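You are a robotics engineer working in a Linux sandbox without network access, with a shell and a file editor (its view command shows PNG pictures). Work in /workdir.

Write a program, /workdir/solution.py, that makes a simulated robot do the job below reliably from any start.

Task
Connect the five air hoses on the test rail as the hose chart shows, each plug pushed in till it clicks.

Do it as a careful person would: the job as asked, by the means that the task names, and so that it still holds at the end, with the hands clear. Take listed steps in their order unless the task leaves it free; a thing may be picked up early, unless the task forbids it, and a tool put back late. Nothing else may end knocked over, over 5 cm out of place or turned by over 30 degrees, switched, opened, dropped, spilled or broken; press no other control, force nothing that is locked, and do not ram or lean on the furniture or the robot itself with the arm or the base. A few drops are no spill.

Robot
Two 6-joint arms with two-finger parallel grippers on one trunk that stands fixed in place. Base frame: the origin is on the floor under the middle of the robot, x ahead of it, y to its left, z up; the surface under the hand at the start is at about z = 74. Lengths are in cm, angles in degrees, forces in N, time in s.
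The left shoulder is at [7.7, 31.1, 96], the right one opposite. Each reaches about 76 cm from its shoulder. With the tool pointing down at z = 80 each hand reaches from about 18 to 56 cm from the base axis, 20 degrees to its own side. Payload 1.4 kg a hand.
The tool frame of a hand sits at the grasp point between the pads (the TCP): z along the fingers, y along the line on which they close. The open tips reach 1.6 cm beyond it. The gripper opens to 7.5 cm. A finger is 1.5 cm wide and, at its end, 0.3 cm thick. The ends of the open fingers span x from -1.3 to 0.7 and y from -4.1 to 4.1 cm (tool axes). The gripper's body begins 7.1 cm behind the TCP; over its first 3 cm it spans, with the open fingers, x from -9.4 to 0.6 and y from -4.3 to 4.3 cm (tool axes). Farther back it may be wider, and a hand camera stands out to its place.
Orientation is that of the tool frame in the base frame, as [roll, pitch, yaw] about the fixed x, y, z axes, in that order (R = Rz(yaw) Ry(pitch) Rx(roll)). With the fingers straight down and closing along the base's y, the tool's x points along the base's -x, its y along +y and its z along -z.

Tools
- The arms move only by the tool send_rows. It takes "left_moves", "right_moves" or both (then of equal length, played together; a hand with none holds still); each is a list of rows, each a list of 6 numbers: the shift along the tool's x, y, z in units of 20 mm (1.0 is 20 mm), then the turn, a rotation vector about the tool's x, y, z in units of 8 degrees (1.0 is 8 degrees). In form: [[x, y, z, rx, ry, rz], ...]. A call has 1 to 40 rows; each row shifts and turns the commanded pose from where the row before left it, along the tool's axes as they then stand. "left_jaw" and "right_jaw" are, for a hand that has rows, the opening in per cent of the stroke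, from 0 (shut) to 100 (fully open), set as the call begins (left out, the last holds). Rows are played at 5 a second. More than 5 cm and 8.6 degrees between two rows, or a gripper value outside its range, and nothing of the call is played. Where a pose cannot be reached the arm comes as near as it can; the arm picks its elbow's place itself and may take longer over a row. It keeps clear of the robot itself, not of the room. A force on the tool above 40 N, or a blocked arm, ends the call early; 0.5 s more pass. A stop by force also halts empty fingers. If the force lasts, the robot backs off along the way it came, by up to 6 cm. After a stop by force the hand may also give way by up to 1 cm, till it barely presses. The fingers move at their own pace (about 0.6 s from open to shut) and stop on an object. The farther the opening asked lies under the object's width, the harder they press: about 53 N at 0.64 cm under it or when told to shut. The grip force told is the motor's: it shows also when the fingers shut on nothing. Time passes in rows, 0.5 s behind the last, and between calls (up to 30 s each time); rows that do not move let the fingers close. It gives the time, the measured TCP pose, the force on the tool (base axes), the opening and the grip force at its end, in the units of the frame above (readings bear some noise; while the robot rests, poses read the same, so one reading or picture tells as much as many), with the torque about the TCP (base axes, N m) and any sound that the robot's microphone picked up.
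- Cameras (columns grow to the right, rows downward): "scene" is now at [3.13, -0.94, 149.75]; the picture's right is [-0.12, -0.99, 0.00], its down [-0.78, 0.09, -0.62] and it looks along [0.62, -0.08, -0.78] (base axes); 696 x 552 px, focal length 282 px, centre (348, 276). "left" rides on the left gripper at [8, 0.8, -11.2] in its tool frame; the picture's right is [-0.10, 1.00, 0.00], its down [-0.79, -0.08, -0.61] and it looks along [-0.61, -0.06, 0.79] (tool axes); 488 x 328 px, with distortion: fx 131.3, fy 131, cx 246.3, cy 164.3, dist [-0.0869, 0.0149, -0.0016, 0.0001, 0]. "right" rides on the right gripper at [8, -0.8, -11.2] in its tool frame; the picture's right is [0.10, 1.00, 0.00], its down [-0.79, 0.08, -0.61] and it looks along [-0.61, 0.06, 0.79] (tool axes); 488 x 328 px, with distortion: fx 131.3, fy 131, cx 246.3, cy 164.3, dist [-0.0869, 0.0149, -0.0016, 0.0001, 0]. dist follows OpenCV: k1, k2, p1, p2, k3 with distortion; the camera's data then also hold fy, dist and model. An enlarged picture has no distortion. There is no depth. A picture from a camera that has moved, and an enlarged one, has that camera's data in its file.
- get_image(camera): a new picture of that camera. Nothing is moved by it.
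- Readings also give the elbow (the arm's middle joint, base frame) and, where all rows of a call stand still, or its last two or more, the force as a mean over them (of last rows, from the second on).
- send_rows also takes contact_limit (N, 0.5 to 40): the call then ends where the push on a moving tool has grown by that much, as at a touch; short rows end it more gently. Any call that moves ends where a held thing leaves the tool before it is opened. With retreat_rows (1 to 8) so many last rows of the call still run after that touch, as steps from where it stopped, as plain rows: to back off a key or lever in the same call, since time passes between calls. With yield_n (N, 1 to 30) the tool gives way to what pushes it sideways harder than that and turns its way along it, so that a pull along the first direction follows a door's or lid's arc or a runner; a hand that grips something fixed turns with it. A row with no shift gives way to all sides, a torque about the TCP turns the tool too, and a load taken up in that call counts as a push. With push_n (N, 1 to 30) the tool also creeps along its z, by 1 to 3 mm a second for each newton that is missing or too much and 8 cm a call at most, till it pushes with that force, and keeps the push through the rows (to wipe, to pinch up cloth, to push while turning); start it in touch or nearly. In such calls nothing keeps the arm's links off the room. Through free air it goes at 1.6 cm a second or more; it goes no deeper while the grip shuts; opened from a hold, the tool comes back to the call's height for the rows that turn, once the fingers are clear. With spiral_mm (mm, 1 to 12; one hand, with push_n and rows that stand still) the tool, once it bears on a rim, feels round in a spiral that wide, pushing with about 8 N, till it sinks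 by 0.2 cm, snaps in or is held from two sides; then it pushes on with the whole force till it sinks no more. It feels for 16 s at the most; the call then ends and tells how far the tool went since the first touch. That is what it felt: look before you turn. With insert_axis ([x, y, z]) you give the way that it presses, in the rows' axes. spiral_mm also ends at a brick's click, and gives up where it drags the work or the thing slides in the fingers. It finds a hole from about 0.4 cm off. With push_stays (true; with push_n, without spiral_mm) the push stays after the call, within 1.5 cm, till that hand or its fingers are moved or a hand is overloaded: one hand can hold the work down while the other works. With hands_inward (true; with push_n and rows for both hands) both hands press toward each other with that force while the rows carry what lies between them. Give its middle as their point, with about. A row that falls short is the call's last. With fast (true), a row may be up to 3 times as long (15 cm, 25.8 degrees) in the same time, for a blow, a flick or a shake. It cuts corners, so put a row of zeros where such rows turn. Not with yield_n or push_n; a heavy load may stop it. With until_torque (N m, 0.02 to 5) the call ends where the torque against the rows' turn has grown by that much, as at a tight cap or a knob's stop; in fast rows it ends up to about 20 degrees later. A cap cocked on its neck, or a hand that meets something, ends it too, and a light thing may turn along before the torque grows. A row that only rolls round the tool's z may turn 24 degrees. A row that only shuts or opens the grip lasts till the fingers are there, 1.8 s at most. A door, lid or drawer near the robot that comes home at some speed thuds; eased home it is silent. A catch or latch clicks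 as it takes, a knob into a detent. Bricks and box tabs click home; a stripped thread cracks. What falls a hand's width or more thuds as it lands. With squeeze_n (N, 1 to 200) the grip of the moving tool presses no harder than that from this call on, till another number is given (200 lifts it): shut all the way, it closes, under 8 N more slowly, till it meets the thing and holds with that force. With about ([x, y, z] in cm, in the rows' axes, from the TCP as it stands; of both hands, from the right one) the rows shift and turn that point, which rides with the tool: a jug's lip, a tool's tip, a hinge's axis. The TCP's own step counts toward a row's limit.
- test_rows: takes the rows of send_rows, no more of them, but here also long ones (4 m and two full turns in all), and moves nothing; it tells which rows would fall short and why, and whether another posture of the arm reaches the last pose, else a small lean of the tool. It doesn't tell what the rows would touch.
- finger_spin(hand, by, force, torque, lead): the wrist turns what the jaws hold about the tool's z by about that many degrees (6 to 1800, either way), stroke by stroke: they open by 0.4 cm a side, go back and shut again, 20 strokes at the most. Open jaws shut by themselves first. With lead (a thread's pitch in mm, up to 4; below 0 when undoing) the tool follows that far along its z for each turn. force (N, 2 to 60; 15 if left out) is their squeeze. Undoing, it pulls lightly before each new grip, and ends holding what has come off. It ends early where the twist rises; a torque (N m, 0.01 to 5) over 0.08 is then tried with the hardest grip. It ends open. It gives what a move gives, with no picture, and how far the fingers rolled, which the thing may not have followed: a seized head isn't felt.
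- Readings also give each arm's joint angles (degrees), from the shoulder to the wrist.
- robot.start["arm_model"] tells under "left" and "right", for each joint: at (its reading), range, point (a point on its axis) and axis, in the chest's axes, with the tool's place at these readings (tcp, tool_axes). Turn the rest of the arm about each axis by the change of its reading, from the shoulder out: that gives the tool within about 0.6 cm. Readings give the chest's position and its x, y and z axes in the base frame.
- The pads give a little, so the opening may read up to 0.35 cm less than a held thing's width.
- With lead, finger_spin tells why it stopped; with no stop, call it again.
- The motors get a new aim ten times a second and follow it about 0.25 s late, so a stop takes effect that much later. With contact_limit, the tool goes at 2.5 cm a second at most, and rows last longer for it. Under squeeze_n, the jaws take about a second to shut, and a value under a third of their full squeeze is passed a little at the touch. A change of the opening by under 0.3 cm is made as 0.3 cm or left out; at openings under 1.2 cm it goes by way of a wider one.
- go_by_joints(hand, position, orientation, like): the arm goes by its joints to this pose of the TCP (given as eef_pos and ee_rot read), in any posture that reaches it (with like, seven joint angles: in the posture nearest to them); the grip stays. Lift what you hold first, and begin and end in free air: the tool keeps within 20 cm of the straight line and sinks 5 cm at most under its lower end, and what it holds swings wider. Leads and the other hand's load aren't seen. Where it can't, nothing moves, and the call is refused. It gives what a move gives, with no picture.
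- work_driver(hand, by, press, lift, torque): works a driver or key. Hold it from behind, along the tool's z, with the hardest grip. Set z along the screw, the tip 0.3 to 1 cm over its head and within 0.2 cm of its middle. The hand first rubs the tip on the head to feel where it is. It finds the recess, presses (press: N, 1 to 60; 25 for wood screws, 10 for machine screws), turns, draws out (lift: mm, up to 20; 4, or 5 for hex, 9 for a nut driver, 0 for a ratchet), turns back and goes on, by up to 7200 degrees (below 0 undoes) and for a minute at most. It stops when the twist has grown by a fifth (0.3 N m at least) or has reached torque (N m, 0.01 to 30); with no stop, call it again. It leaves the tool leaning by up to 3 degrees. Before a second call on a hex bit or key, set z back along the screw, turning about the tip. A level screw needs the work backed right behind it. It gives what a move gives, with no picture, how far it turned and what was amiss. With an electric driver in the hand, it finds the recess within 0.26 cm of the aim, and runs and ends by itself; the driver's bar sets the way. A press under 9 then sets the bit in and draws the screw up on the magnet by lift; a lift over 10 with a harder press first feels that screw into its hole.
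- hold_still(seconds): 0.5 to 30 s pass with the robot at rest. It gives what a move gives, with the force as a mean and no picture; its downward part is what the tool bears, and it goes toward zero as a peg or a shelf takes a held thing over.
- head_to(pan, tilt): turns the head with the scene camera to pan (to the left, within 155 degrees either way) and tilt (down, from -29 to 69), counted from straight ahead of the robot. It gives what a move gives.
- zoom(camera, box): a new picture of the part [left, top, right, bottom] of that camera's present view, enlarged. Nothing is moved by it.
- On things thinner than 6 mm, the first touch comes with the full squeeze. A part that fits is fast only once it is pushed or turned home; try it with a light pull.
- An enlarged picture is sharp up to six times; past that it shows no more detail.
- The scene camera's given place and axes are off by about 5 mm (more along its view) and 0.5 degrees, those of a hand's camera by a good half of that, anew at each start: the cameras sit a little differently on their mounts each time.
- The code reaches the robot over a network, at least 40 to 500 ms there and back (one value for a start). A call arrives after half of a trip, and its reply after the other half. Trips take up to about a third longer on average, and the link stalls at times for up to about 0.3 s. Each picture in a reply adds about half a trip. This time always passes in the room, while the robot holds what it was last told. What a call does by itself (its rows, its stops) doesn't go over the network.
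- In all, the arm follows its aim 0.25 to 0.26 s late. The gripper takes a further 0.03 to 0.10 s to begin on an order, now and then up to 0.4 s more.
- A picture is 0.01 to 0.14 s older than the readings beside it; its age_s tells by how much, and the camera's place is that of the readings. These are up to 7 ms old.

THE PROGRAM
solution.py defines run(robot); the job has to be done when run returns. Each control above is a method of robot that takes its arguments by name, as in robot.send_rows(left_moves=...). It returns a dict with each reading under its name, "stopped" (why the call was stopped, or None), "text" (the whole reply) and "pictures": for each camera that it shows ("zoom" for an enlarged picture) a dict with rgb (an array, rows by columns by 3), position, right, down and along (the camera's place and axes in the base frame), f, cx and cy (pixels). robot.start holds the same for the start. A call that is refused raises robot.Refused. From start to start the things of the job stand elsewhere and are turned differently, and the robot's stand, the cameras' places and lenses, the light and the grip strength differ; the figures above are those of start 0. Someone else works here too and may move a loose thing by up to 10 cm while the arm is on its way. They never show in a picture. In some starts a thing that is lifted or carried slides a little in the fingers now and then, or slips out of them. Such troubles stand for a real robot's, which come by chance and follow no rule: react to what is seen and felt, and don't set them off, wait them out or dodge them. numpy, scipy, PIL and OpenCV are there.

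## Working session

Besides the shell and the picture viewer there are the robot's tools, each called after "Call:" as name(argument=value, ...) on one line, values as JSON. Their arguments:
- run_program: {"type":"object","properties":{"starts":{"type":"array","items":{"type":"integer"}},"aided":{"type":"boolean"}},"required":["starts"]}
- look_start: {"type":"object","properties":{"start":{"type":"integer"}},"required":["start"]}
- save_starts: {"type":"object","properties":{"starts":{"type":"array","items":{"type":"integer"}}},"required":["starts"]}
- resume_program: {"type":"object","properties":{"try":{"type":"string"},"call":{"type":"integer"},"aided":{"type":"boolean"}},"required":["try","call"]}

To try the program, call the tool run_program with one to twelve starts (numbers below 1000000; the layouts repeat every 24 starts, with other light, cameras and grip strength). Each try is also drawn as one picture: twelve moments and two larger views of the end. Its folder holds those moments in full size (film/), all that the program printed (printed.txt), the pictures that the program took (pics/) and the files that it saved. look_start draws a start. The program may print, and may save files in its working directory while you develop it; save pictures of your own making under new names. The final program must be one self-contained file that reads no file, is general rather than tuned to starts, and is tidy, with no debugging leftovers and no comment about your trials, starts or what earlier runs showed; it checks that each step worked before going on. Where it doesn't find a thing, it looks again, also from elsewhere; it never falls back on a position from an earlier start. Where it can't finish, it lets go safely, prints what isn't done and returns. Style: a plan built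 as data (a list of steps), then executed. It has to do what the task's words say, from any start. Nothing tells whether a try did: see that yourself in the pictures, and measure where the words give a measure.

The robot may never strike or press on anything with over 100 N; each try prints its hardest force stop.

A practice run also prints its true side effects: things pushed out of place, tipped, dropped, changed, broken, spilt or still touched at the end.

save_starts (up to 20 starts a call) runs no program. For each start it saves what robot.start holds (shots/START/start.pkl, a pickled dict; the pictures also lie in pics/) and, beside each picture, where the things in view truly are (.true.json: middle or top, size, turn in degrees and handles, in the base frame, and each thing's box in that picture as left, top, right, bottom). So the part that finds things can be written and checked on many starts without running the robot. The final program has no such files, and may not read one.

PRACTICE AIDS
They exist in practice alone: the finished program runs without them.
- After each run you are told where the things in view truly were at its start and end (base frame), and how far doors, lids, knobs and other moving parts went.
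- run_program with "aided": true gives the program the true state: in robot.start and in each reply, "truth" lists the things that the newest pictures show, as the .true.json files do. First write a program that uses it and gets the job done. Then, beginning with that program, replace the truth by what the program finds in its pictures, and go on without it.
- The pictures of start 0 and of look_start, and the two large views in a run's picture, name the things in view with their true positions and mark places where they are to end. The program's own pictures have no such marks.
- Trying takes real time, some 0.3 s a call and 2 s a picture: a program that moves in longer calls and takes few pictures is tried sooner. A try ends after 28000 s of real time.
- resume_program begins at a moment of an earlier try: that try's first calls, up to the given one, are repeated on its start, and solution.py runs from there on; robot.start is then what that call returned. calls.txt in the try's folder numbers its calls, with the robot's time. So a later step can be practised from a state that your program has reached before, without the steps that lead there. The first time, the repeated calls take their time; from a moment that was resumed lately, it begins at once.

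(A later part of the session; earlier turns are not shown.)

```bash
cd /workdir; cat dev/arm.py; cat dev/hand.py
```

```text
STIFFNESS = np.array([80.0, 80.0, 80.0, 12.0, 12.0, 12.0])
STICTION = np.radians([0.4, 0.65, 0.55, 0.45, 0.5, 0.45]) * [1, 1, -1, 1, 1, 1]
JOINT_MARGINS = (4.0, 4.0, 22.0, 4.0, 10.0, 4.0)
STILL = [0.0] * 6


class Trouble(Exception):
    """Something did not work as it should."""


class Stopped(Trouble):
    """A move ended early."""


class Link:
    """The connection to the robot, with its latest readings and the number of clicks it has heard."""

    def __init__(self, robot):
        self.robot, self.reply, self.clicks = robot, robot.start, 0

    def call(self, name, **arguments):
        try:
            self.reply = getattr(self.robot, name)(**arguments)
        except self.robot.Refused as refusal:
            raise Trouble(f"the robot refused: {refusal}") from refusal
        self.clicks += bool(re.search("heard:.*(snap|click)", self.reply["text"]))
        return self.reply

    def picture(self, camera):
        return View(self.robot.get_image(camera=camera)["pictures"][camera])

    def zoom(self, camera, box):
        return View(self.robot.zoom(camera=camera, box=[int(round(edge)) for edge in box])["pictures"]["zoom"])


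class Arm:
    """One arm. It tracks its command, and learns how far its readings are from where it truly is."""

    def __init__(self, link, name):
        self.link, self.name = link, name
        self.side = 1.0 if name == "left" else -1.0
        start = link.robot.start
        model = start["arm_model"][name]
        chest = frame(np.transpose(start["chest axes"]), start["chest position"])
        self.real = np.linalg.norm(model["axis"], axis=1) > 0.5
        self.home = np.radians(model["at"])[self.real]
        self.limits = np.radians(np.array(model["range"])[self.real] + np.outer(JOINT_MARGINS, [1, -1])).T
        self.pivots = apply(chest, np.array(model["point"])[self.real])
        self.axes = unit(np.array(model["axis"])[self.real]) @ chest[:3, :3].T
        self.tool = chest @ frame(squared_up(np.transpose(model["tool_axes"])), model["tcp"])
        self.aim = self.reading
        self.bias, self.sag = np.zeros(9), np.zeros(6)
        self.doubt = np.diag(np.r_[np.radians([0.7, 0.9, 0.9, 2.0, 2.0, 2.0]), 0.4, 0.6, 0.6] ** 2)

    def read(self, key):
        return self.link.reply[f"{self.name}_{key}"]

    @property
    def reading(self):
        return frame(Rotation.from_euler("xyz", self.read("ee_rot"), degrees=True).as_matrix(), self.read("eef_pos"))

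    @property
    def joints(self):
        return self.solve(self.reading, np.radians(self.read("joint angles"))[self.real])[0]

    def chain(self, joints):
        """The tool's pose, the joints' places and the Jacobian at these joint angles."""
        rotation, shift = np.eye(3), np.zeros(3)
        pivots, axes = np.empty((6, 3)), np.empty((6, 3))
        for i, angle in enumerate(joints - self.home):
            pivots[i], axes[i] = rotation @ self.pivots[i] + shift, rotation @ self.axes[i]
            rotation = rotation @ turn(self.axes[i] * angle)
            shift = pivots[i] - rotation @ self.pivots[i]
        pose = frame(rotation, shift) @ self.tool
        return pose, pivots, np.vstack([np.cross(axes, pose[:3, 3] - pivots).T, axes.T])

    def solve(self, pose, joints=None):
        """Joint angles for a pose of the tool, and by how much (cm) they miss it."""
        joints = self.home if joints is None else joints
        weights = np.array([1.0, 1.0, 1.0, 20.0, 20.0, 20.0])
        for _ in range(30):
            now, _, jacobian = self.chain(joints)
            miss, jacobian = weights * difference(pose, now), weights[:, None] * jacobian
            pull = jacobian.T @ miss
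            jacobian *= np.where(pull > 0, joints < self.limits[1], joints > self.limits[0])
            step = np.linalg.solve(jacobian.T @ jacobian + np.eye(6), jacobian.T @ miss)
            moved = np.clip(joints + step * min(1.0, 0.5 / (np.abs(step).max() + 1e-9)), *self.limits)
            if np.abs(moved - joints).max() < 2e-5 + 1e-3 * np.linalg.norm(miss):
                break
            joints = moved
        return joints, float(np.linalg.norm(miss))

    def true_pose(self, joints=None):
        joints = self.joints if joints is None else joints
        return shifted(self.chain(joints + self.bias[:6])[0], self.bias[6:])

    def joints_for(self, pose, seed=None):
        """The joint readings at which the tool truly has this pose, and the miss."""
        seed = self.joints if seed is None else seed
        joints, miss = self.solve(shifted(pose, -self.bias[6:]), seed + self.bias[:6])
        return joints - self.bias[:6], miss

    def learn(self, pose):
        """Takes in that the tool truly has this pose now."""
        joints = self.joints
        self.doubt += np.diag(np.r_[np.full(6, np.radians(0.15)), np.full(3, 0.1)] ** 2)
        slopes = np.hstack([self.chain(joints + self.bias[:6])[2], np.eye(6, 3)])
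        noise = np.diag([0.02, 0.02, 0.02, 0.002, 0.002, 0.002]) ** 2
        gain = self.doubt @ slopes.T @ np.linalg.inv(slopes @ self.doubt @ slopes.T + noise)
        for _ in range(2):
            self.bias += gain @ difference(pose, self.true_pose(joints))
        self.doubt -= gain @ slopes @ self.doubt

    def play(self, aims, pace=2.5, jaw=None, rest=0, **options):
        """Commands the tool through these poses, by pace (cm) a row at most."""
        rows, lead = [], inverse(self.reading) @ self.aim
        for aim in aims:
            step = difference(aim, self.aim)
            spin = self.aim[:3, :3].T @ step[3:]
            count = int(max(np.linalg.norm(step[:3]) / pace, np.degrees(np.linalg.norm(spin)) / min(3 * pace, 8.0))) + 1
            for i in range(count):
                axes = self.aim[:3, :3] @ turn(spin * i / count)
                rows.append((np.r_[axes.T @ step[:3] / 2.0, np.degrees(spin) / 8.0] / count).tolist())
            self.aim = aim
        rows += [STILL] * rest
        if jaw is not None:
            options[self.name + "_jaw"] = jaw
        for first in range(0, len(rows), 40):
            reply = self.link.call("send_rows", **{self.name + "_moves": rows[first:first + 40]}, **options)
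            if reply["stopped"]:
                self.aim = self.reading
                raise Stopped(f"the {self.name} arm stopped: {reply['stopped']}")
            if "out of reach" in reply["text"]:
                self.aim = self.reading @ lead
                raise Stopped(f"the {self.name} arm fell short")

    def jump(self, pose):
        """Lets the robot find its own way to a pose in free air."""
        angles = Rotation.from_matrix(pose[:3, :3]).as_euler("xyz", degrees=True)
        self.link.call("go_by_joints", hand=self.name, position=pose[:3, 3].tolist(), orientation=angles.tolist())
        self.aim = pose

    def play_joints(self, path, **options):
        self.play([self.chain(joints + self.sag)[0] for joints in path], **options)

    def path_through(self, *poses):
        """The joint angles for a row of true poses of the tool."""
        path = [self.joints]
        for pose in poses:
            path.append(self.joints_for(pose, path[-1])[0])
        return path[1:]

    def move(self, *poses, **options):
        self.play_joints(self.path_through(*poses), **options)

    @staticmethod
    def shaken(joints):
        """A dying shake about these angles, which leaves no joint stuck short of its command."""
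        return [joints + STICTION * size * (-1) ** i for i, size in enumerate(np.linspace(2.0, 0.7, 8)) for _ in range(3)] + [joints]


GRIP_TILT = 40.0
NEUTRAL = np.radians([0.0, 30.0, 100.0, 30.0, 90.0, 0.0])
GRIP_ALONG, GRIP_ABOVE = 0.5, 0.75
PLUG_WIDTH, HOSE_WIDTH = (1.3, 1.8), (0.2, 1.8)
STROKE = 7.5
FINGERTIP, SEEN_TIP = np.array([0.5, 0.0, 1.6]), np.array([0.65, 3.93, 1.28])
FINGER_EDGE = np.array([[-0.45, 0.0, 1.6], [-3.55, 0.0, -1.67]])
HAND_BALLS = np.array([[-0.4, 0.0, 0.2, 1.6], [-1.6, 0.0, -2.0, 2.7], [-3.2, 0.0, -4.8, 3.8], [-4.4, 0.0, -9.0, 5.2],
                       [-4.4, 0.0, -14.0, 4.8], [-4.4, 0.0, -19.0, 4.8], [3.5, 0.0, -11.8, 2.6], [8.7, 0.0, -12.0, 2.9]])


def fingertip_in(view, tip):
    """The pixel at which the dark finger ends, whose tip should be at about this place."""
    scale = view.scale_at(tip)
    across, along = np.meshgrid(np.arange(-1.6, 1.6, 0.02), np.arange(-1.3, 3.0, 0.02))
    down = unit(view.project(tip + [-0.1, 0.0, 0.0]) - view.project(tip))
    pixels = view.project(tip) + scale * (along[..., None] * down + across[..., None] * down[::-1] * [1, -1])
    light = cv2.GaussianBlur(sample(view.rgb, pixels).max(-1), (0, 0), 1.5)
    dark = light < 0.5 * (np.percentile(light[-40:], 25) + np.median(light[:60]))
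    dark = cv2.morphologyEx(dark.astype(np.uint8), cv2.MORPH_OPEN, disc(7))
    _, labels, stats, _ = cv2.connectedComponentsWithStats(dark)
    if len(stats) < 2:
        return np.zeros(2)
    finger = labels == 1 + np.argmax(stats[1:, cv2.CC_STAT_AREA])
    return pixels[finger & (along < along[finger].min() + 0.15)].mean(0)


class Hand(Arm):
    """An arm with its gripper, its camera and the plug it holds (in the tool's frame)."""

    def __init__(self, link, name):
        super().__init__(link, name)
        self.camera = link.picture(name)
        self.camera.pose = inverse(self.reading) @ self.camera.pose
        self.held, self.rolls, self.trail, self.way_out = None, None, [], []
        self.mount_shift, self.calibrated = np.zeros(3), False

    def look(self, point, magnification):
        """An enlarged view about a point of the tool's frame, with its camera's pose in that frame."""
        half = self.camera.size / (2.0 * magnification)
        middle = np.clip(self.camera.project(point), half, self.camera.size - half)
        view = self.link.zoom(self.name, np.r_[middle - half, middle + half])
        view.pose = shifted(inverse(self.reading) @ view.pose, self.mount_shift)
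        return view

    def see_fingers(self):
        """Corrects the camera's place by the open fingertips. Tells whether it saw them plainly."""
        tips = SEEN_TIP * [[1, 1, 1], [1, -1, 1]]
        view = self.look(tips.mean(0), 3.5)
        pixels = np.array([fingertip_in(view, tip) for tip in tips])
        fit = least_squares(lambda shift: (view.project(tips - shift) - pixels).ravel(), np.zeros(3))
        plain = np.abs(fit.fun).max() < 0.08 * view.scale_at(tips[0]) and np.linalg.norm(fit.x) < 2.2
        self.mount_shift += plain * fit.x
        return plain

    def see_plug(self, colour, guess, reach, doubts):
        """Measures a lying plug, from a guess in the base frame."""
        tool = self.true_pose()
        view = self.look(apply(inverse(tool), guess.middle), 6.0 if reach < 1.0 else 4.5)
        view.pose = tool @ view.pose
        plug, seen = fit_plug(view, colour, guess, reach, doubts)
        if seen < 0.5:
            raise Trouble("the plug is not where it was")
        return plug

    def see_hose(self, colour, points, place):
        """How far these points of a hose are seen from where they should be. place is the part that matters."""
        tool = self.true_pose()
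        view = self.look(apply(inverse(tool), place), 2.0)
        view.pose = tool @ view.pose
        scale = view.scale_at(place)
        ground = cv2.medianBlur(view.rgb.astype(np.uint8), int(6.0 * scale) | 1)
        rgb = (cv2.GaussianBlur(view.rgb, (0, 0), 1.0) + 4.0) / (ground + np.float32(4.0))
        share = np.clip((rgb.min(-1) - 1.06) / 0.2, 0, 1) if colour == "white" else likeness(rgb, colour)
        steps = np.arange(-4.4, 4.5, 0.2)
        shifts = np.array(list(product(steps, steps, (-0.8, -0.4, 0.0, 0.4, 0.8))))
        pixels = view.project(points[np.linalg.norm(points - place, axis=1) < 11.0] + shifts[:, None])
        scores = (sample(cv2.GaussianBlur(share, (0, 0), 0.12 * scale), pixels) * view.inside(pixels)).mean(1)
        best = np.argmax(scores - shifts ** 2 @ [0.006, 0.006, 0.08])
        DEBUG.update(hose=scores[best])
        if scores[best] < 0.3:
            raise Trouble("the hose is not where it was")
        return shifts[best]

    def see_held(self, colour, reach, swing):
        """Measures how the plug sits in the fingers, where it may have slid by reach (cm) and swung by so many degrees."""
        upright = frame(tool_axes(0.0, GRIP_TILT), np.zeros(3))
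        view = self.look(self.held.middle, 6.0)
        view.pose = upright @ view.pose
        plug = self.held.carried(upright)
        plug.rear[1] -= plug.at(BODY_MIDDLE)[1]
        for _ in range(3):
            shoulder, seen = fit_plug(view, colour, plug, reach, [0.6 * reach, 0.13, 0.6 * reach, 0.1, 0.1], upright)
            plug = aim_plug(view, shoulder, swing, self.rolls)
            if np.linalg.norm(plug.axis - shoulder.axis) < np.radians(3.0):
                break
        if seen < 0.4:
            raise Trouble("the plug is not seen in the fingers")
        self.held = plug.carried(inverse(upright))

    def holds_well(self):
        """Whether the plug sits so that it can be pushed home with the fingers clear of the rail."""
        tool = self.pose_with_tip(frame(np.eye(3), [PLUG_LENGTH, 0.0, 0.0]))
        along, _, above = tool[:3, 3]
        tilt = np.degrees(np.arccos(-tool[2, 2]))
        return apply(tool, FINGER_EDGE)[:, 0].max() < 3.0 and along > -0.3 and above < 1.5 and tilt < GRIP_TILT + 13.0

    def see_rail(self, rail, point, magnification):
        """Corrects what the arm knows of its true pose by the print on the rail. Tells whether it saw the print."""
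        tool = self.true_pose()
        view = self.look(apply(inverse(tool), point), magnification)
        found = rail.locate_camera(view, tool @ view.pose, 1.8 if self.calibrated else 2.8)
        if found is not None:
            self.learn(found[0] @ inverse(view.pose))
        return found is not None

    def balls(self, joints):
        """Centres and radii of balls that cover the gripper, the camera and the forearm."""
        pose, pivots, _ = self.chain(joints + self.bias[:6])
        forearm = [pivots[3] + share * (pivots[2] - pivots[3]) for share in (0.0, 0.3, 0.6, 1.0)]
        return np.vstack([apply(pose, HAND_BALLS[:, :3]), forearm]) + self.bias[6:], np.r_[HAND_BALLS[:, 3], [6.0] * 4]

    def reaches(self, pose, seed=NEUTRAL, slack=0.0):
        """The joint angles for a true pose, or None where the arm misses it by more than this slack (cm)."""
        joints, miss = self.joints_for(pose, seed)
        return joints if miss < slack + 0.05 else None

    def strain(self, places, heading, tilt=GRIP_TILT):
        """How awkward it is to work at these places with this heading: 0 is easy, 2 is about the limit."""
        wrist = places - (24.0 * np.sin(np.radians(tilt)) - 4.4 * np.cos(np.radians(tilt))) * level(heading) - self.pivots[0]
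        twist = wrap(heading - np.degrees(np.arctan2(wrist[..., 1], wrist[..., 0])))
        return ((np.hypot(wrist[..., 0], wrist[..., 1]) - 34.0) / 14.0) ** 2 + (twist / 80.0) ** 2

    def route(self, start, goal):
        count = int(np.degrees(np.abs(goal - start).max()) / 7.0) + 1
        return [start + (goal - start) * (i + 1) / count for i in range(count)]

    def travel(self, joints, **options):
        """Goes far, by turning each joint evenly."""
        self.sag = np.zeros(6)
        self.play_joints(self.route(self.joints, joints), **options)

    def carry(self, path, **options):
        """Carries what the hand holds through these joint angles, and keeps them in mind as the way back."""
        self.trail += path
        self.play_joints(path, **options)

    def carry_back(self):
        """Goes back the way it has carried, to where it took hold."""
        self.play_joints(self.trail[self.nearest(self.trail)::-1], pace=1.5)

    def nearest(self, path):
        """The index of the joint angles on a path that the arm is nearest to."""
        return int(np.argmin(np.linalg.norm(np.array(path) - self.joints, axis=1)))

    def settle(self, pose, share):
        """Comes to rest at a true pose, and makes up for this share of the sag that is left from now on."""
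        joints = self.joints_for(pose)[0]
        self.play_joints(self.shaken(joints))
        self.sag += share * np.clip(joints - self.joints, -0.03, 0.03)

    def hover(self, pose, height):
        """Comes straight down to this height above a pose, and makes up for the sag from now on."""
        path = self.path_through(shifted(pose, (height + 1.5) * UP), shifted(pose, height * UP))
        self.play_joints(path, pace=1.5)
        self.sag += 0.8 * np.clip(path[-1] - self.joints, -0.04, 0.04)

    def set_down(self, pose, press, tolerance):
        """Lowers the open fingers gently to a pose on the table, and once more where they come to stand off it."""
        aim = shifted(pose, -press * UP)
        for _ in range(3):
            self.move(shifted(aim, (press + 0.8) * UP), pace=0.8)
            with suppress(Stopped):
                self.move(aim, pace=0.3)
            miss = difference(pose, self.true_pose())[:3]
            DEBUG.setdefault('miss', []).append(miss)
            if np.linalg.norm(miss[:2]) < tolerance and miss[2] > -0.8:
                return
            aim = shifted(aim, 0.9 * miss * [1, 1, 0])

    def close_on(self, widths):
        with suppress(Stopped):
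            self.open_to(0.0)
        if self.link.reply["stopped"]:
            self.open_to(0.0)
        if not widths[0] < self.read("opening") < widths[1]:
            raise Trouble("the fingers did not close on it")
        self.trail = [self.joints]

    def open_to(self, opening):
        self.play([], jaw=100.0 * opening / STROKE, rest=4)

    def let_go(self, opening):
        self.held, self.trail = None, []
        self.open_to(opening)

    def pose_with_tip(self, goal):
        """The pose of the tool at which the held plug's tip has this pose."""
        side = unit(np.cross(np.cross(self.held.axis, [0.0, 1.0, 0.0]), self.held.axis))
        return goal @ inverse(frame(np.column_stack([self.held.axis, side, np.cross(self.held.axis, side)]), self.held.tip))

    def rock_in(self, pose, direction, force, angle):
        """Pushes the held plug with this force while it rocks about its tip in a dying spiral."""
        joints = self.joints_for(pose)[0]
        tip = apply(pose, self.held.tip)
        wrench = np.r_[direction, np.cross(tip - pose[:3, 3], direction)]
        lead = self.chain(joints)[2].T @ wrench / 100.0 / STIFFNESS
        path = [joints + share * force * lead for share in (1 / 3, 2 / 3, 1.0)]
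        ramp = path[::-1] + [joints]
        for i, size in enumerate(np.radians(np.linspace(angle, 1.0, 24))):
            rock = turn(size * axes_along(direction)[:, 1:] @ [np.cos(i * np.pi / 4), np.sin(i * np.pi / 4)])
            path.append(self.joints_for(frame(rock, tip - rock @ tip) @ pose, joints)[0] + force * lead)
        self.play_joints(path + ramp, pace=4.5)
```

```bash
cd /workdir; cat dev/plan.py; cat dev/layout.py
```

```text
PARKED = np.array([26.0, 46.0, 102.0])
RISES = np.array([0.0, 4.0, 8.0, 13.0, 19.0, 27.0])
GLIDE = np.array([0.0, 0.42, 0.66, 0.88, 1.0, 1.0])
FINGER_OPENING = 3.6
HOSE_SPAN = 7.6
SKEWS, TILTS = (0.0, -22.0, 22.0, -45.0, 45.0, -60.0, 60.0), (0.0, 15.0, 30.0, 40.0, 44.0, 47.0)

Grasp = namedtuple("Grasp", "hand pose ascent cost opening plug")


def parked(hand):
    return frame(tool_axes(0.0, 0.0), PARKED * [1, hand.side, 1])


def grip_pose(plug):
    """The pose of the tool that holds a plug for pushing it in."""
    axes = axes_along(plug.axis)
    return frame(axes @ tool_axes(0.0, GRIP_TILT), plug.at(GRIP_ALONG) + GRIP_ABOVE * axes[:, 2])


def pinch_pose(place, heading, tilt):
    """The pose of the tool whose fingertips stand on the table to both sides of this place."""
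    axes = tool_axes(heading, tilt)
    return frame(axes, place - axes @ FINGERTIP)


class Planner:
    """Chooses how to take one hose and where to lay it down, from one look at the table.

    whim is the size of a random cost, by which a repeated try comes to choose differently.
    """

    def __init__(self, layout, hands, colour, whim):
        self.layout, self.hands, self.colour, self.whim = layout, hands, colour, whim
        self.plugs = layout.plugs(colour)
        self.spots = [spot for spot in layout.hose(colour) if all(np.linalg.norm(spot[0] - plug.middle) > 1.9 for plug in self.plugs)]
        self.others = layout.to_others(colour)
        self.points = np.array([place for place, _ in self.spots] + [plug.at(s) for plug in self.plugs for s in (0.5, 2.0)])

    def side_of(self, plug):
        """1 where the hose bends to the right behind the plug, else -1."""
        local = apply(inverse(plug.pose), self.points)
        return -1.0 if local[local[:, 0] < -3.0, 1].sum() > 0 else 1.0

    def lies_free(self, plug):
        """Whether the hose's other end keeps to its own side, clear of this plug."""
        along, beside, _ = apply(inverse(plug.pose), self.points).T
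        crowded = ((np.abs(along - 1.0) < 2.6) & (np.abs(np.abs(beside) - 1.85) < 0.75)).any()
        return not crowded and all(-self.side_of(plug) * apply(inverse(plug.pose), other.middle)[1] > 2.6
                                   for other in self.plugs if other is not plug)

    def way_up(self, hand, pose, drifts, margin):
        """Joint angles from a pose up to the carrying height, drifting aside so far, that keep a margin from rail and chart."""
        path = [NEUTRAL]
        for rise, drift in zip(RISES, drifts):
            joints = hand.reaches(shifted(pose, rise * UP + drift), path[-1], 0.18 * max(rise - 4.0, 0.0))
            if joints is None or self.layout.clearance(*hand.balls(joints)) < margin:
                return None
            path.append(joints)
        way = hand.route(path[-1], hand.joints_for(parked(hand), NEUTRAL)[0])
        return path[1:] if all(self.layout.clearance(*hand.balls(joints)) > margin for joints in way) else None

    def ascent(self, hand, pose, margin):
        """The straightest way up from a pose, or None."""
        drifts = np.outer(np.maximum(RISES - 4.0, 0.0), level(heading_of(hand.pivots[0] - pose[:3, 3])))
        leans = (0.0, 0.3, 0.6, -0.3) if hand.reaches(pose) is not None else ()
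        return next(filter(None, (self.way_up(hand, pose, lean * drifts, margin) for lean in leans)), None)

    def finger_room(self, pose, opening):
        """How far the open fingers at this pose are from the other hoses."""
        marks = [[x, y, FINGERTIP[2] + min(x, 0.0)] for x in (-1.2, 0.5) for y in np.linspace(-0.55, 0.55, 7) * opening]
        return float(self.layout.read(self.others, apply(pose, marks)).min())

    def grips(self, plugs, hands, room):
        """The grips by which these hands could push these plugs in and that leave the fingers this room, the easiest first."""
        grasps = []
        for hand, plug in product(hands, plugs):
            pose = grip_pose(plug)
            ascent = self.ascent(hand, pose, 0.4) if self.finger_room(pose, FINGER_OPENING) > room else None
            if ascent:
                grasps.append(Grasp(hand, pose, ascent, hand.strain(plug.middle, plug.heading), FINGER_OPENING, plug))
        return sorted(grasps, key=lambda grasp: grasp.cost)

    def pinches(self, spots, plugs, room=0.3):
        """The easiest pinches of the hose at these spots or of these plugs, one for each hand, part and heading."""
        parts = [(*spot, None) for spot in spots] + [(plug.middle, plug.heading, plug) for plug in plugs]
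        options, grasps = [], {}
        for hand, (place, along, plug), skew, back, tilt in product(self.hands, parts, SKEWS, (0.0, 180.0), TILTS):
            heading = wrap(along + skew + back)
            opening = np.interp(abs(skew), [0.0, 45.0, 60.0], [FINGER_OPENING, 5.2, 7.0]) + 0.4 * bool(plug)
            strain = hand.strain(place, heading, tilt)
            if strain > 4.0 or plug and abs(skew) > 30.0:
                continue
            pose = pinch_pose(np.r_[place[:2], self.layout.rail.table_z], heading, tilt)
            tips = apply(pose, FINGERTIP + np.outer([-0.54, 0.54], [0.0, opening, 0.0]))
            spare = self.finger_room(pose, opening)
            gap = float(self.layout.clearance(apply(pose, HAND_BALLS[:, :3]), HAND_BALLS[:, 3]))
            if spare > room and gap > 0.8 and np.linalg.norm((tips[:, None] - self.points)[..., :2], axis=-1).min() > 1.2:
                cost = 0.5 * strain + 1.0 / (spare + 0.2) + 4.0 / gap + (skew / 35.0) ** 2 + max(tilt - 40.0, 0.0) / 10.0
                options.append((cost + self.whim * np.random.rand(), gap, hand, pose, opening, plug, round(heading / 25.0)))
        for cost, gap, hand, pose, opening, plug, sector in sorted(options, key=lambda option: option[0])[:600]:
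            kind = (hand, plug, sector)
            ascent = None if kind in grasps else self.ascent(hand, pose, min(0.7 * gap, 2.5))
            if ascent:
                grasps[kind] = Grasp(hand, pose, ascent, cost, opening, plug)
        return list(grasps.values())

    def trailing(self, grasp):
        """From the pinch to where the hose's free ends should touch down, so that they come to lie behind it, side by side."""
        if grasp.plug:
            return grasp.plug.pose[:3, :3] @ [3.0, -0.7 * HOSE_SPAN * self.side_of(grasp.plug), 0.0]
        ends = [plug.tip for plug in self.plugs] or self.points
        way = (np.mean(ends, 0) - grasp.pose[:3, 3]) * [1, 1, 0]
        return unit(way) * np.clip(np.linalg.norm(way) + 3.0, 12.0, 18.0)

    def placing(self, grasp, plug, hands, budget):
        """Where to lay the pinched hose down, so that one of these hands can grip this plug of it. None if it costs too much."""
        layout, held, trailing = self.layout, grasp.pose[:3, 3], self.trailing(grasp)
        heading, tilt = heading_of(grasp.pose[:3, 1]) - 90.0, np.degrees(np.arccos(-grasp.pose[2, 2]))
        shape = np.vstack([self.points - held, np.outer((1.3, 2.2) if grasp.plug else (0.8, 1.0), trailing)])
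        balls = np.vstack([apply(pose, HAND_BALLS[:, :3]) for pose in (grasp.pose, grip_pose(plug))]) - held
        xs, ys = np.meshgrid(np.arange(28.0, 56.0, 1.5), np.arange(-48.0, 49.0, 1.5))
        goals, options = np.column_stack([xs.ravel(), ys.ravel(), np.full(xs.size, held[2])]), {}
        for swing in np.arange(-180.0, 180.0, 12.0):
            spin = turn(np.radians(swing) * UP)
            points = goals[:, None] + shape @ spin.T
            places, pointing = goals + spin @ (plug.middle - held), plug.heading + swing
            room = np.minimum(layout.read(layout.gaps[0], points), layout.read(layout.to_edge, points) - 2.5).min(1)
            apart = layout.read(self.others, points[:, :-2]).min(1)
            gap = layout.clearance(goals[:, None] + balls @ spin.T, np.tile(HAND_BALLS[:, 3], 2))
            strain = np.maximum(*(grasp.hand.strain(at, heading + swing, tilt) for at in (goals, goals + spin @ trailing)))
            cost = (0.5 * strain + 1.2 * np.min([hand.strain(places, pointing) for hand in hands], 0) + 1.5 / np.maximum(gap, 1.0)
                    + (np.maximum(6.0 - room, 0) / 2.5) ** 2 + (np.maximum(4.5 - apart, 0) / 2.0) ** 2)
            for i in sorted(np.flatnonzero((cost < budget) & (room > 1.5) & (gap > 1.0) & (strain < 3.2)), key=cost.take):
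                options.setdefault((swing, *goals[i] // 4.5), (cost[i], frame(spin, goals[i] - spin @ held)))
        for cost, move in sorted(options.values(), key=lambda option: option[0])[:200]:
            ascent = self.way_up(grasp.hand, move @ grasp.pose, np.outer(GLIDE, move[:3, :3] @ trailing), 1.0)
            if ascent and self.grips([plug.carried(move)], hands, -1.0):
                return grasp._replace(pose=move @ grasp.pose, ascent=ascent, cost=cost)
        return None

    def transfer(self, plugs, hands):
        """The best pair of a pinch and a placing that brings one of these plugs to one of these hands, or None."""
        grasps = [grasp._replace(cost=grasp.cost + (grasp.plug not in plugs)) for grasp in self.pinches(self.spots, self.plugs)]
        best, budget = None, 25.0
        for grasp in sorted(grasps, key=lambda grasp: grasp.cost)[:16]:
            stand_in = Plug(grasp.pose[:3, 3], self.trailing(grasp))
            placing = self.placing(grasp, (plugs + self.plugs + [stand_in])[0], hands, budget - grasp.cost)
            if placing:
                best, budget = (grasp, placing), grasp.cost + placing.cost
        return best

    def freeing(self, goals, hands):
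        """A pair of a pinch and a low placing that lays the hose's free plug like one of these goals, or None."""
        for goal, grasp in product(goals, self.pinches([], self.plugs[:1], -1.0)):
            pose = goal.pose @ inverse(grasp.plug.pose) @ grasp.pose
            ascent = self.ascent(grasp.hand, pose, 0.5)
            if ascent and self.grips([goal], hands, -1.0):
                return grasp._replace(ascent=grasp.ascent[:3]), grasp._replace(pose=pose, ascent=ascent[:3])
        return None

    def tugging(self, shift):
        """A pair of a pinch and a low placing that draws the hose's free part out this way, or None."""
        spots = sorted(self.spots, key=lambda spot: -spot[0] @ shift)[:8]
        for grasp in sorted(self.pinches(spots, []), key=lambda grasp: grasp.cost):
            ascent = self.ascent(grasp.hand, shifted(grasp.pose, shift), 0.5)
            if ascent:
                return grasp._replace(ascent=grasp.ascent[:3]), grasp._replace(pose=shifted(grasp.pose, shift), ascent=ascent[:3])
        return None


MAP_RES = 8.0
MAP_CORNER = np.array([20.0, -64.0])
MAP_SIZE = np.array([72.0, 128.0])
CHART_HEIGHT = 32.0
STAND_FRONT, STAND_TOP = 15.0, 92.0
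RAIL_BOXES = [((-3.9, 46.9), (-6.6, 0.3), -3.6), ((-2.4, 45.1), (-6.4, 0.0), 4.4), ((-0.8, 44.9), (-5.6, -0.7), 8.4),
              ((0.8, 3.4), (-4.4, -1.8), 10.7), ((33.4, 36.0), (-4.4, -1.8), 10.7), ((40.2, 45.0), (-5.0, -1.4), 10.7)]


def disc(diameter):
    size = int(diameter) | 1
    return cv2.getStructuringElement(cv2.MORPH_ELLIPSE, (size, size))


def distances(mask):
    """How far (cm) each cell of the map is from the nearest marked one."""
    return cv2.distanceTransform((~mask).astype(np.uint8), cv2.DIST_L2, 5) / MAP_RES


def likeness(rgb, colour):
    """How much each pixel of a white-balanced picture has this colour, from 0 to 1."""
    hue = (rgb + 0.02) / (rgb.sum(-1, keepdims=True) + 0.06) - 1 / 3
    wanted = np.array(HUES[colour], np.float32) - 1 / 3
    along = hue @ wanted / (wanted @ wanted)
    across = np.linalg.norm(hue - along[..., None] * wanted, axis=-1) / np.linalg.norm(wanted)
    return (np.clip(along, 0, 1) * np.exp(-(across / (0.1 + 0.2 * np.abs(along))) ** 2)).astype(np.float32)


class Layout:
    """The table as seen from above: where each colour lies, and how high the things are that must not be hit."""

    def __init__(self, views, rail, filled):
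        self.views, self.rail, self.eye = views, rail, views[0].pose[:3, 3]
        self.z = rail.table_z + BODY_RADIUS
        cols, rows = np.meshgrid(*(np.arange(int(size * MAP_RES)) for size in MAP_SIZE))
        self.places = self.place(np.stack([cols, rows], -1))
        total, cover = 0.0, 0.0
        for view in views:
            pixels = view.project(self.places)
            inside = view.inside(pixels)[..., None]
            total, cover = total + inside * sample(view.rgb, pixels), cover + inside
        rgb = total / np.maximum(cover, 1)
        near = (cover[..., 0] > 0) & (np.abs(self.places[..., 0] - 38) < 8) & (np.abs(self.places[..., 1]) < 45)
        self.balance = np.median(rgb[near], axis=0)
        self.rgb = cv2.GaussianBlur((rgb / self.balance).astype(np.float32), (0, 0), 0.7)
        hidden = self.behind(RAIL_BOXES[:3] + RAIL_BOXES[5:])
        chart = self.find_chart(hidden)
        self.shares = {colour: likeness(self.rgb, colour) * ~chart for colour in HUES if colour != "white"}
        self.shares["blue"] *= ~self.behind([((-2.4, 45.1), (0.0, 0.1), 2.0)])
        ground = cv2.medianBlur(np.clip(100 * self.rgb.min(-1), 0, 255).astype(np.uint8), int(6 * MAP_RES) | 1) / 100.0
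        self.to_edge = distances((ground < 0.42) & ~hidden)
        self.shares["white"] = self.whiteness(ground) * ~(hidden | chart) * (self.to_edge > 1.5)
        heights = np.where(chart, CHART_HEIGHT, 0.0)
        u, out, _ = np.moveaxis(rail.coordinates(self.places), -1, 0)
        plugged = [((PORTS[port] - 0.9, PORTS[port] + 0.9), (0.0, 3.3), 0.9) for port in filled]
        for (first, last), (back, front), top in RAIL_BOXES + plugged:
            box = (u > first) & (u < last) & (out > back) & (out < front)
            heights[box] = np.maximum(heights[box], PORT_HEIGHT + top)
        self.plugged = [self.seen_at(rail.point(PORTS[port], 3.1 - BODY_MIDDLE), self.z) for port in filled]
        self.levels = np.unique(heights)[1:]
        self.gaps = [distances(heights >= top) for top in self.levels]

    def place(self, cells):
        xy = MAP_CORNER + np.asarray(cells) / MAP_RES
        return np.concatenate([xy, np.full(xy.shape[:-1] + (1,), self.z)], -1)

    @staticmethod
    def cell(points):
        return (np.asarray(points)[..., :2] - MAP_CORNER) * MAP_RES

    def seen_at(self, points, z):
        """Where the camera's rays through these points pass this height."""
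        rays = points - self.eye
        return self.eye + rays * (z - self.eye[2]) / rays[..., 2:]

    def behind(self, boxes):
        """The cells that these parts of the rail hide from the camera."""
        mask = np.zeros(self.places.shape[:2], np.uint8)
        for along, depth, top in boxes:
            corners = self.rail.point(*np.meshgrid(along, depth, (-PORT_HEIGHT, top))).reshape(-1, 3)
            corners = self.cell(self.seen_at(corners, self.z))
            cv2.fillConvexPoly(mask, cv2.convexHull(np.round(corners).astype(np.int32)), 1)
        return cv2.dilate(mask, disc(0.6 * MAP_RES)) > 0

    def find_chart(self, hidden):
        """The cells covered by the chart, the one large bright sheet behind the rail."""
        beyond = self.rail.coordinates(self.places)[..., 1] < -6.0
        bright = ((self.rgb.min(-1) > 1.0) & (self.rgb.mean(-1) > 1.15) & beyond & ~hidden).astype(np.uint8)
        solid = cv2.morphologyEx(bright, cv2.MORPH_OPEN, disc(1.1 * MAP_RES))
        solid = cv2.morphologyEx(solid, cv2.MORPH_CLOSE, disc(1.5 * MAP_RES))
        _, labels, stats, _ = cv2.connectedComponentsWithStats(solid)
        mask = np.zeros_like(solid)
        if len(stats) > 1:
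            largest = labels == 1 + np.argmax(stats[1:, cv2.CC_STAT_AREA])
            cv2.fillConvexPoly(mask, cv2.convexHull(cv2.findNonZero(largest.astype(np.uint8))), 1)
        return cv2.dilate(mask, disc(1.2 * MAP_RES)) > 0

    def whiteness(self, ground):
        light = self.rgb.min(-1)
        grey = np.exp(-((self.rgb.max(-1) - light) / (0.3 * light + 0.01)) ** 2)
        return (np.clip((light / np.maximum(ground, 0.55) - 1.12) / 0.3, 0, 1) * grey).astype(np.float32)

    def read(self, image, points):
        cells = self.cell(points)
        return sample(image, cells.reshape(-1, *cells.shape[-2:])).reshape(cells.shape[:-1])

    def clearance(self, centres, radii):
        """The least gap between these balls and the rail, the chart or the robot's own stand."""
        above = centres[..., 2] - self.rail.table_z
        gaps = [np.hypot(self.read(gap, centres), np.maximum(above - top, 0)) for gap, top in zip(self.gaps, self.levels)]
        gaps.append(np.hypot(np.maximum(centres[..., 0] - STAND_FRONT, 0), np.maximum(centres[..., 2] - STAND_TOP, 0)))
        return (np.min(gaps, 0) - radii).min(-1)

    def to_others(self, colour):
        """How far each cell is from the hoses of other colours."""
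        others = np.max([share for name, share in self.shares.items() if name not in (colour, "brass")], 0)
        return distances(cv2.morphologyEx((others > 0.5).astype(np.uint8), cv2.MORPH_OPEN, disc(3)) > 0)

    def plugs(self, colour):
        """The plugs of this colour that lie on the table, the plainest first."""
        share = self.shares[colour]
        bulk = cv2.filter2D(share, -1, disc(1.4 * MAP_RES) / disc(1.4 * MAP_RES).sum())
        rows, cols = np.nonzero((bulk > 0.62) & (self.places[..., 0] < 84))
        if len(rows) == 0:
            return []
        best = np.argsort(-bulk[rows, cols])[:3000:2]
        middles, headings = np.column_stack([cols, rows])[best], np.radians(np.arange(0, 360, 7.5))
        ahead = np.column_stack([np.cos(headings), np.sin(headings)])

        def mean(image, alongs, sides):
            return np.mean([sample(image, middles[:, None] + MAP_RES * (along * ahead + side * ahead[:, ::-1] * [-1, 1]))
                            for along in alongs for side in sides], 0)

        brass = cv2.dilate(self.shares["brass"], disc(3))
        body = mean(share, (-0.5, 0.0, 0.5), (-0.55, 0.55)) - 0.5 * mean(share, (-0.5, 0.5), (-1.5, 1.5))
        hose = mean(cv2.dilate(share, disc(3)), (-2.2, -2.8, -3.4), (0.0,)) - mean(share, (-2.2, -2.8), (-1.0, 1.0))
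        pin = mean(brass, (1.7, 2.2, 2.6), (0.0,)) - 0.5 * mean(brass, (2.6,), (-1.1, 1.1)) - mean(share, (2.2, 3.6), (0.0,))
        scores, found = body + 0.5 * hose + 0.6 * pin, []
        for place in self.plugged:
            scores[np.linalg.norm(middles - self.cell(place), axis=1) < 1.4 * MAP_RES] = 0.0
        while len(found) < 2 and scores.max() > 1.3:
            spot, way = np.unravel_index(np.argmax(scores), scores.shape)
            axis = np.r_[ahead[way], 0.0]
            found.append(Plug(self.place(middles[spot]) - BODY_MIDDLE * axis, axis))
            scores[np.linalg.norm(middles - middles[spot], axis=1) < 1.6 * MAP_RES] = 0.0
        return found

    def hose(self, colour):
        """Places along the bare hose, a centimetre apart, each with the hose's heading there."""
        share = self.shares[colour]
        smooth = cv2.GaussianBlur(share, (0, 0), 0.4 * MAP_RES)
        xx, xy, yy = (cv2.Sobel(smooth, -1, dx, dy) * (0.4 * MAP_RES) ** 2 / 4 for dx, dy in ((2, 0), (1, 1), (0, 2)))
        spread = np.hypot(xx - yy, 2 * xy)
        ridge = spread - np.abs(xx + yy + spread)
        bulky = cv2.dilate((smooth > 0.75).astype(np.uint8), disc(2.4 * MAP_RES)) > 0
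        _, labels, stats, _ = cv2.connectedComponentsWithStats((smooth > 0.2).astype(np.uint8))
        long = np.hypot(*stats[:, 2:4].T)[labels] > 5.0 * MAP_RES
        rows, cols = np.nonzero((ridge > 0.17) & (share > 0.5) & long & ~bulky & (self.places[..., 0] < 84))
        order = np.argsort(-ridge[rows, cols])
        taken, spots = np.zeros(share.shape, np.uint8), []
        for row, col in zip(rows[order], cols[order]):
            if not taken[row, col]:
                cv2.circle(taken, (int(col), int(row)), int(MAP_RES), 1, -1)
                place = self.seen_at(self.places[row, col], self.rail.table_z + HOSE_RADIUS)
                spots.append((place, 0.5 * np.degrees(np.arctan2(2 * xy[row, col], xx[row, col] - yy[row, col]))))
        return spots
```

```bash
cd /workdir; cat dev/dbg.py; cat dev/exp20.py; cat dev/b.sh dev/mk.sh dev/rd.sh dev/grips.sh; cat dev/t_v.py dev/t_tab.py
```

```text
import pickle, time
np.set_printoptions(precision=2, suppress=True, linewidth=170)
LOG = []
import builtins
DBGFILE = []
def print(*a):
    if not DBGFILE: DBGFILE.append(open('dbg.txt', 'w'))
    builtins.print(*a, file=DBGFILE[0], flush=True)
    if str(a[0]).startswith(('plug_', 'Not done', 'All five', 'find_rail', 'calibrate', 'inspect')): builtins.print(*a)
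TRUTH = [None]
TAG = ['']
_call = Link.call
NCALL = [0]
def extra(r):
    return [l[:200] for l in r['text'].split('\n') if l.strip() and not l.startswith(('time_s','left_','right_','chest','head','stops so far','left joints','right joints'))]
def call(self, name, **a):
    r = _call(self, name, **a); NCALL[0] += 1
    if name == 'send_rows' and extra(r): print('   !', extra(r))
    return r
Link.call = call
_pic = Link.picture
def pic(self, camera):
    NCALL[0] += 1
    return _pic(self, camera)
Link.picture = pic
def _zoom(self, camera, box):
    z = self.robot.zoom(camera=camera, box=[int(round(edge)) for edge in box]); NCALL[0] += 1
    TRUTH[0] = z.get('truth')
    p = dict(z['pictures']['zoom']); ok, jpg = cv2.imencode('.png', p['rgb']); p['rgb'] = jpg
    LOG.append(dict(tag=TAG[0], call=NCALL[0], cam=camera, pic=p, truth=z.get('truth'), r={k: v for k, v in self.reply.items() if k not in ('pictures', 'truth')}))
    return View(z['pictures']['zoom'])
Link.zoom = _zoom
def tplugs(col):
    return [t for t in TRUTH[0] or [] if t['name'] == col + ' plug']
def tshow(t): return f"{t['centre']} {wrap(t['yaw']+90):.0f} {t['tilt']}"
def tnear(col, p):
    T = tplugs(col)
    return tshow(min(T, key=lambda t: np.linalg.norm(t['centre'] - p.at(2.15)))) if T else ''
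def pshow(p): return f"{p.at(2.15)} {p.heading:.0f} {90 + np.degrees(np.arcsin(p.axis[2])):.0f}"
def savelog(): pickle.dump(LOG, open('log.pkl', 'wb'))
_see = Hand.see_plug
def see(self, colour, guess, reach, doubts):
    TAG[0] = f"lying {colour}"
    tool = self.true_pose()
    try: return _see(self, colour, guess, reach, doubts)
    finally:
        p, q = DEBUG['plug'], DEBUG['seen']
        LOG[-1].update(tool=tool, reading=self.reading, mount=self.mount_shift.copy(), guess=(guess.rear, guess.axis), fit=(p.rear, p.axis), reach=reach, doubts=doubts, seen=q)
        d = apply(inverse(guess.pose), p.middle)
        print(f" [{len(LOG)-1}] {TAG[0]} q{q:.2f} d{d} {pshow(p)} | {tnear(colour, p)}")
        TAG[0] = ''
Hand.see_plug = see
_sh = Hand.see_hose
def seehose(self, colour, points, place):
    TAG[0] = f"hose {colour}"; r = None
    try:
        r = _sh(self, colour, points, place); return r
    finally:
        TAG[0] = ''; LOG[-1].update(tool=self.true_pose(), reading=self.reading, mount=self.mount_shift.copy(), points=points, place=place, shift=r)
        print(f" [{len(LOG)-1}] hose score {DEBUG['hose']:.2f} shift {r}")
Hand.see_hose = seehose
_sf = Hand.see_fingers
def seef(self):
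    TAG[0] = 'fingers'; r = _sf(self); TAG[0] = ''; print(f" [{len(LOG)-1}] fingers", self.name, r, tool_axes(0, 40) @ self.mount_shift); return r
Hand.see_fingers = seef
_co = Hand.close_on
def co(self, w):
    try: _co(self, w)
    finally: print('   closed', self.read('opening'), 'miss', *DEBUG.pop('miss', []), self.read('contact_force'))
Hand.close_on = co
_fit = fit_plug
def fit_plug(*a, **k):
    r = _fit(*a, **k); DEBUG['plug'], DEBUG['seen'] = r; return r
_held = Hand.see_held
def seeh(self, colour, reach, swing):
    TAG[0] = f"held {colour}"; tool = self.true_pose(); g = self.held.carried(tool)
    try: _held(self, colour, reach, swing)
    finally:
        TAG[0] = ''; p = self.held.carried(tool)
        LOG[-1].update(tool=tool, reading=self.reading, mount=self.mount_shift.copy(), guess=(g.rear, g.axis), fit=(p.rear, p.axis), reach=reach, seen=DEBUG['seen'])
        d = apply(inverse(g.pose), p.tip) - apply(inverse(g.pose), g.tip)
        T = self.pose_with_tip(frame(np.eye(3), [PLUG_LENGTH, 0, 0]))
        if reach > 0.7 or np.abs(d).max() > 0.15 or DEBUG['seen'] < 0.6 or DEBUG['score'] < 0.4:
            print(f" [{len(LOG)-1}] held q{DEBUG['seen']:.2f} sc{DEBUG['score']:.2f} r{DEBUG['roll']:.0f}/{DEBUG['own']:.0f} d{d} s{T[0,3]:.2f} a{T[2,3]:.2f} t{np.degrees(np.arccos(-T[2,2])):.0f} {pshow(p)} | {tnear(colour, p)}")
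Hand.see_held = seeh
_rail = Hand.see_rail
def seer(self, rail, point, m):
    TAG[0] = 'rail'; before = self.true_pose(); ok = _rail(self, rail, point, m); TAG[0] = ''
    e = difference(self.true_pose(), before)
    LOG[-1].update(tool=before, reading=self.reading, mount=self.mount_shift.copy(), after=self.true_pose())
    if not ok or np.abs(e[:3]).max() > 0.3 or np.abs(e[3:]).max() > 0.03: print(f" [{len(LOG)-1}] rail", ok, e[:3], np.degrees(e[3:]))
    return ok
Hand.see_rail = seer
_tip = Job.tip_place
def tip(self, hand, colour, u, *a):
    p = _tip(self, hand, colour, u, *a); w = hand.held.carried(hand.true_pose())
    print(f" c{NCALL[0]} tip {p} hd {w.heading - self.rail.heading:.1f} p {np.degrees(np.arcsin(w.axis[2])):.1f} | {tnear(colour, w)}")
    return p
Job.tip_place = tip
def gshow(g): return f"{g.hand.name} {'plug' if g.plug else 'hose'} at {np.round(g.pose[:3,3],1)} hd {wrap(heading_of(g.pose[:3,1])-90):.0f} tilt {np.degrees(np.arccos(-g.pose[2,2])):.0f} open {g.opening:.1f} cost {g.cost:.1f}"
_grip = Job.grip
def grip(self, g, colour, *a):
    print(f"c{NCALL[0]} TAKE {colour} {gshow(g)} |", [tshow(t) for t in tplugs(colour)], *a)
    _grip(self, g, colour, *a)
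Job.grip = grip
_tr = Job.transfer
def tr(self, planner, pair):
    if pair: print(f"c{NCALL[0]} TRANSFER {gshow(pair[0])} -> {gshow(pair[1])[10:]} trail {planner.trailing(pair[0])[:2]} |", [tshow(t) for t in tplugs(planner.colour)])
    _tr(self, planner, pair)
Job.transfer = tr
_fh = Job.find_hose
def fh(self, colour):
    TAG[0] = 'table'; r = _fh(self, colour); TAG[0] = ''; LOG[-1].update(filled=dict(self.filled), rail=self.rail.pose, colour=colour)
    print(f"c{NCALL[0]} [{len(LOG)-1}] FOUND {colour}", [pshow(p) + f" s{r.side_of(p):.0f} {'free' if r.lies_free(p) else 'TANGLED'}" for p in r.plugs], len(r.spots), 'spots', f"t={self.link.reply['time_s']:.0f}")
    return r
Job.find_hose = fh
_fr = Job.find_rail
def fr(self):
    TAG[0] = 'survey'; _fr(self); TAG[0] = ''; LOG[-1].update(rail=self.rail.pose); print('RAIL', self.rail.pose[:3,3], f'{self.rail.heading:.1f}')
Job.find_rail = fr


TRIES, ROUNDS = 3, 2
_run = run
_ji = Job.__init__
JOB = []
def ji(self, robot): _ji(self, robot); JOB.append(self)
Job.__init__ = ji
_insp = Job.inspect
def insp(self):
    TAG[0] = 'final'; _insp(self); TAG[0] = ''; LOG[-1].update(filled=dict(self.filled), rail=self.rail.pose)
    print('INSPECT', len(self.filled), 'time', self.link.reply['time_s'])
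Job.inspect = insp
def run(robot):
    try: _run(robot)
    finally: savelog()
cd /workdir/dev; ./mk.sh geo.py rail.py plug.py layout.py arm.py hand.py plan.py job.py main.py dbg.py ${1:-exp20.py}; cd ..; python -c "import solution"; date
#!/bin/bash
cd /workdir/dev; cat "$@" > /workdir/solution.py
# rd.sh RUN_START [pattern]  : brief log
grep -v "^   ! \['stops so far[^']*'\]$" /workdir/runs/$1/dbg.txt | sed "s/, 'stops so far[^']*'//; s/'stops so far[^']*', //; s/  */ /g" | cut -c1-${W:-175}
for d in /workdir/runs/$1*; do echo "== $(basename $d) $(grep fingers $d/dbg.txt | head -2 | sed 's/.*fingers//' | tr '\n' ' ' | sed 's/  */ /g')"; awk '/TAKE/{t=$3" "$4; sub(/.*hd /,""); h=$1; w=1} w==1&&/lying/{l=$0; sub(/.*\] +-?[0-9]+ [0-9]+ \|/,"",l); split($0,z,"|"); n=split(z[1],y," "); p=y[n]; m=split(l,x," "); q=x[m]} w==1&&/closed/{c=$2; mm=$0; sub(/\] \[[-0-9.]+,.*/,"",mm); sub(/.*\[/,"",mm)} w==1&&/held/{s=$0; sub(/.* d\[/,"d[",s); sub(/ \[.*/,"",s); print t,"hd"h,"p"p"/"q,"miss",mm,s; w=0}' $d/dbg.txt | sed 's/  */ /g'; done
exec(open('/workdir/dev/show.py').read())
ims=[]
for arg in sys.argv[2:]:
    run,idx=arg.split(':'); L=load(run)
    for i in map(int,idx.split(',')):
        l=L[i]; v=View(l['pic'])
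        if 'fit' in l and l['cam']!='scene':
            v.pose=l['tool']@shifted(inverse(l['reading'])@v.pose,l.get('mount',0))
            im=draw(v,Plug(*l['fit']),1.35,120,dots=sys.argv[1]=='d')
        else:
            if l.get('shift') is not None:
                v.pose=l['tool']@shifted(inverse(l['reading'])@v.pose,l['mount'])
                for p in v.project(l['points']+l['shift']): cv2.circle(v.rgb,tuple(np.round(p).astype(int)),1,(255,0,255),-1)
            k=324/v.rgb.shape[0]; im=cv2.resize(np.clip(255*(v.rgb/255)**0.7,0,255).astype(np.uint8),None,fx=k,fy=k,interpolation=cv2.INTER_AREA)
        im=np.ascontiguousarray(im); cv2.putText(im,f"{run[-2:]}:{i} {l['tag']}",(4,14),0,0.5,(255,255,0),1); ims.append(im)
grid(ims,4 if max(i.shape[1] for i in ims)<330 else 3)
exec(open('/workdir/dev/show.py').read())
# t_tab.py RUN:idx,... : table maps (idx = second 'table' view)
ims=[]
for arg in sys.argv[2:]:
    run,idx=arg.split(':'); L=load(run)
    for i in map(int,idx.split(',')):
        l=L[i]; lay=Layout([View(L[k]['pic']) for k in (i-1,i)],Rail(l['rail']),l['filled'])
        im=np.clip(lay.rgb*120,0,255).astype(np.uint8).copy(); c=l['colour']
        for p in lay.plugs(c): cv2.arrowedLine(im,*[tuple(np.round(lay.cell(q)).astype(int)) for q in (p.at(4.5),p.at(7))],(255,0,255),1)
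        y0,y1=[float(a) for a in sys.argv[1].split(',')]
        im=np.ascontiguousarray(im[int((y0+64)*8):int((y1+64)*8),:int(44*8)].transpose(1,0,2)[::-1,::-1]); cv2.putText(im,f"{run[-2:]}:{i}",(4,14),0,0.5,(255,255,0),1); ims.append(im)
grid(ims,max(1,1300//ims[0].shape[1]))
```

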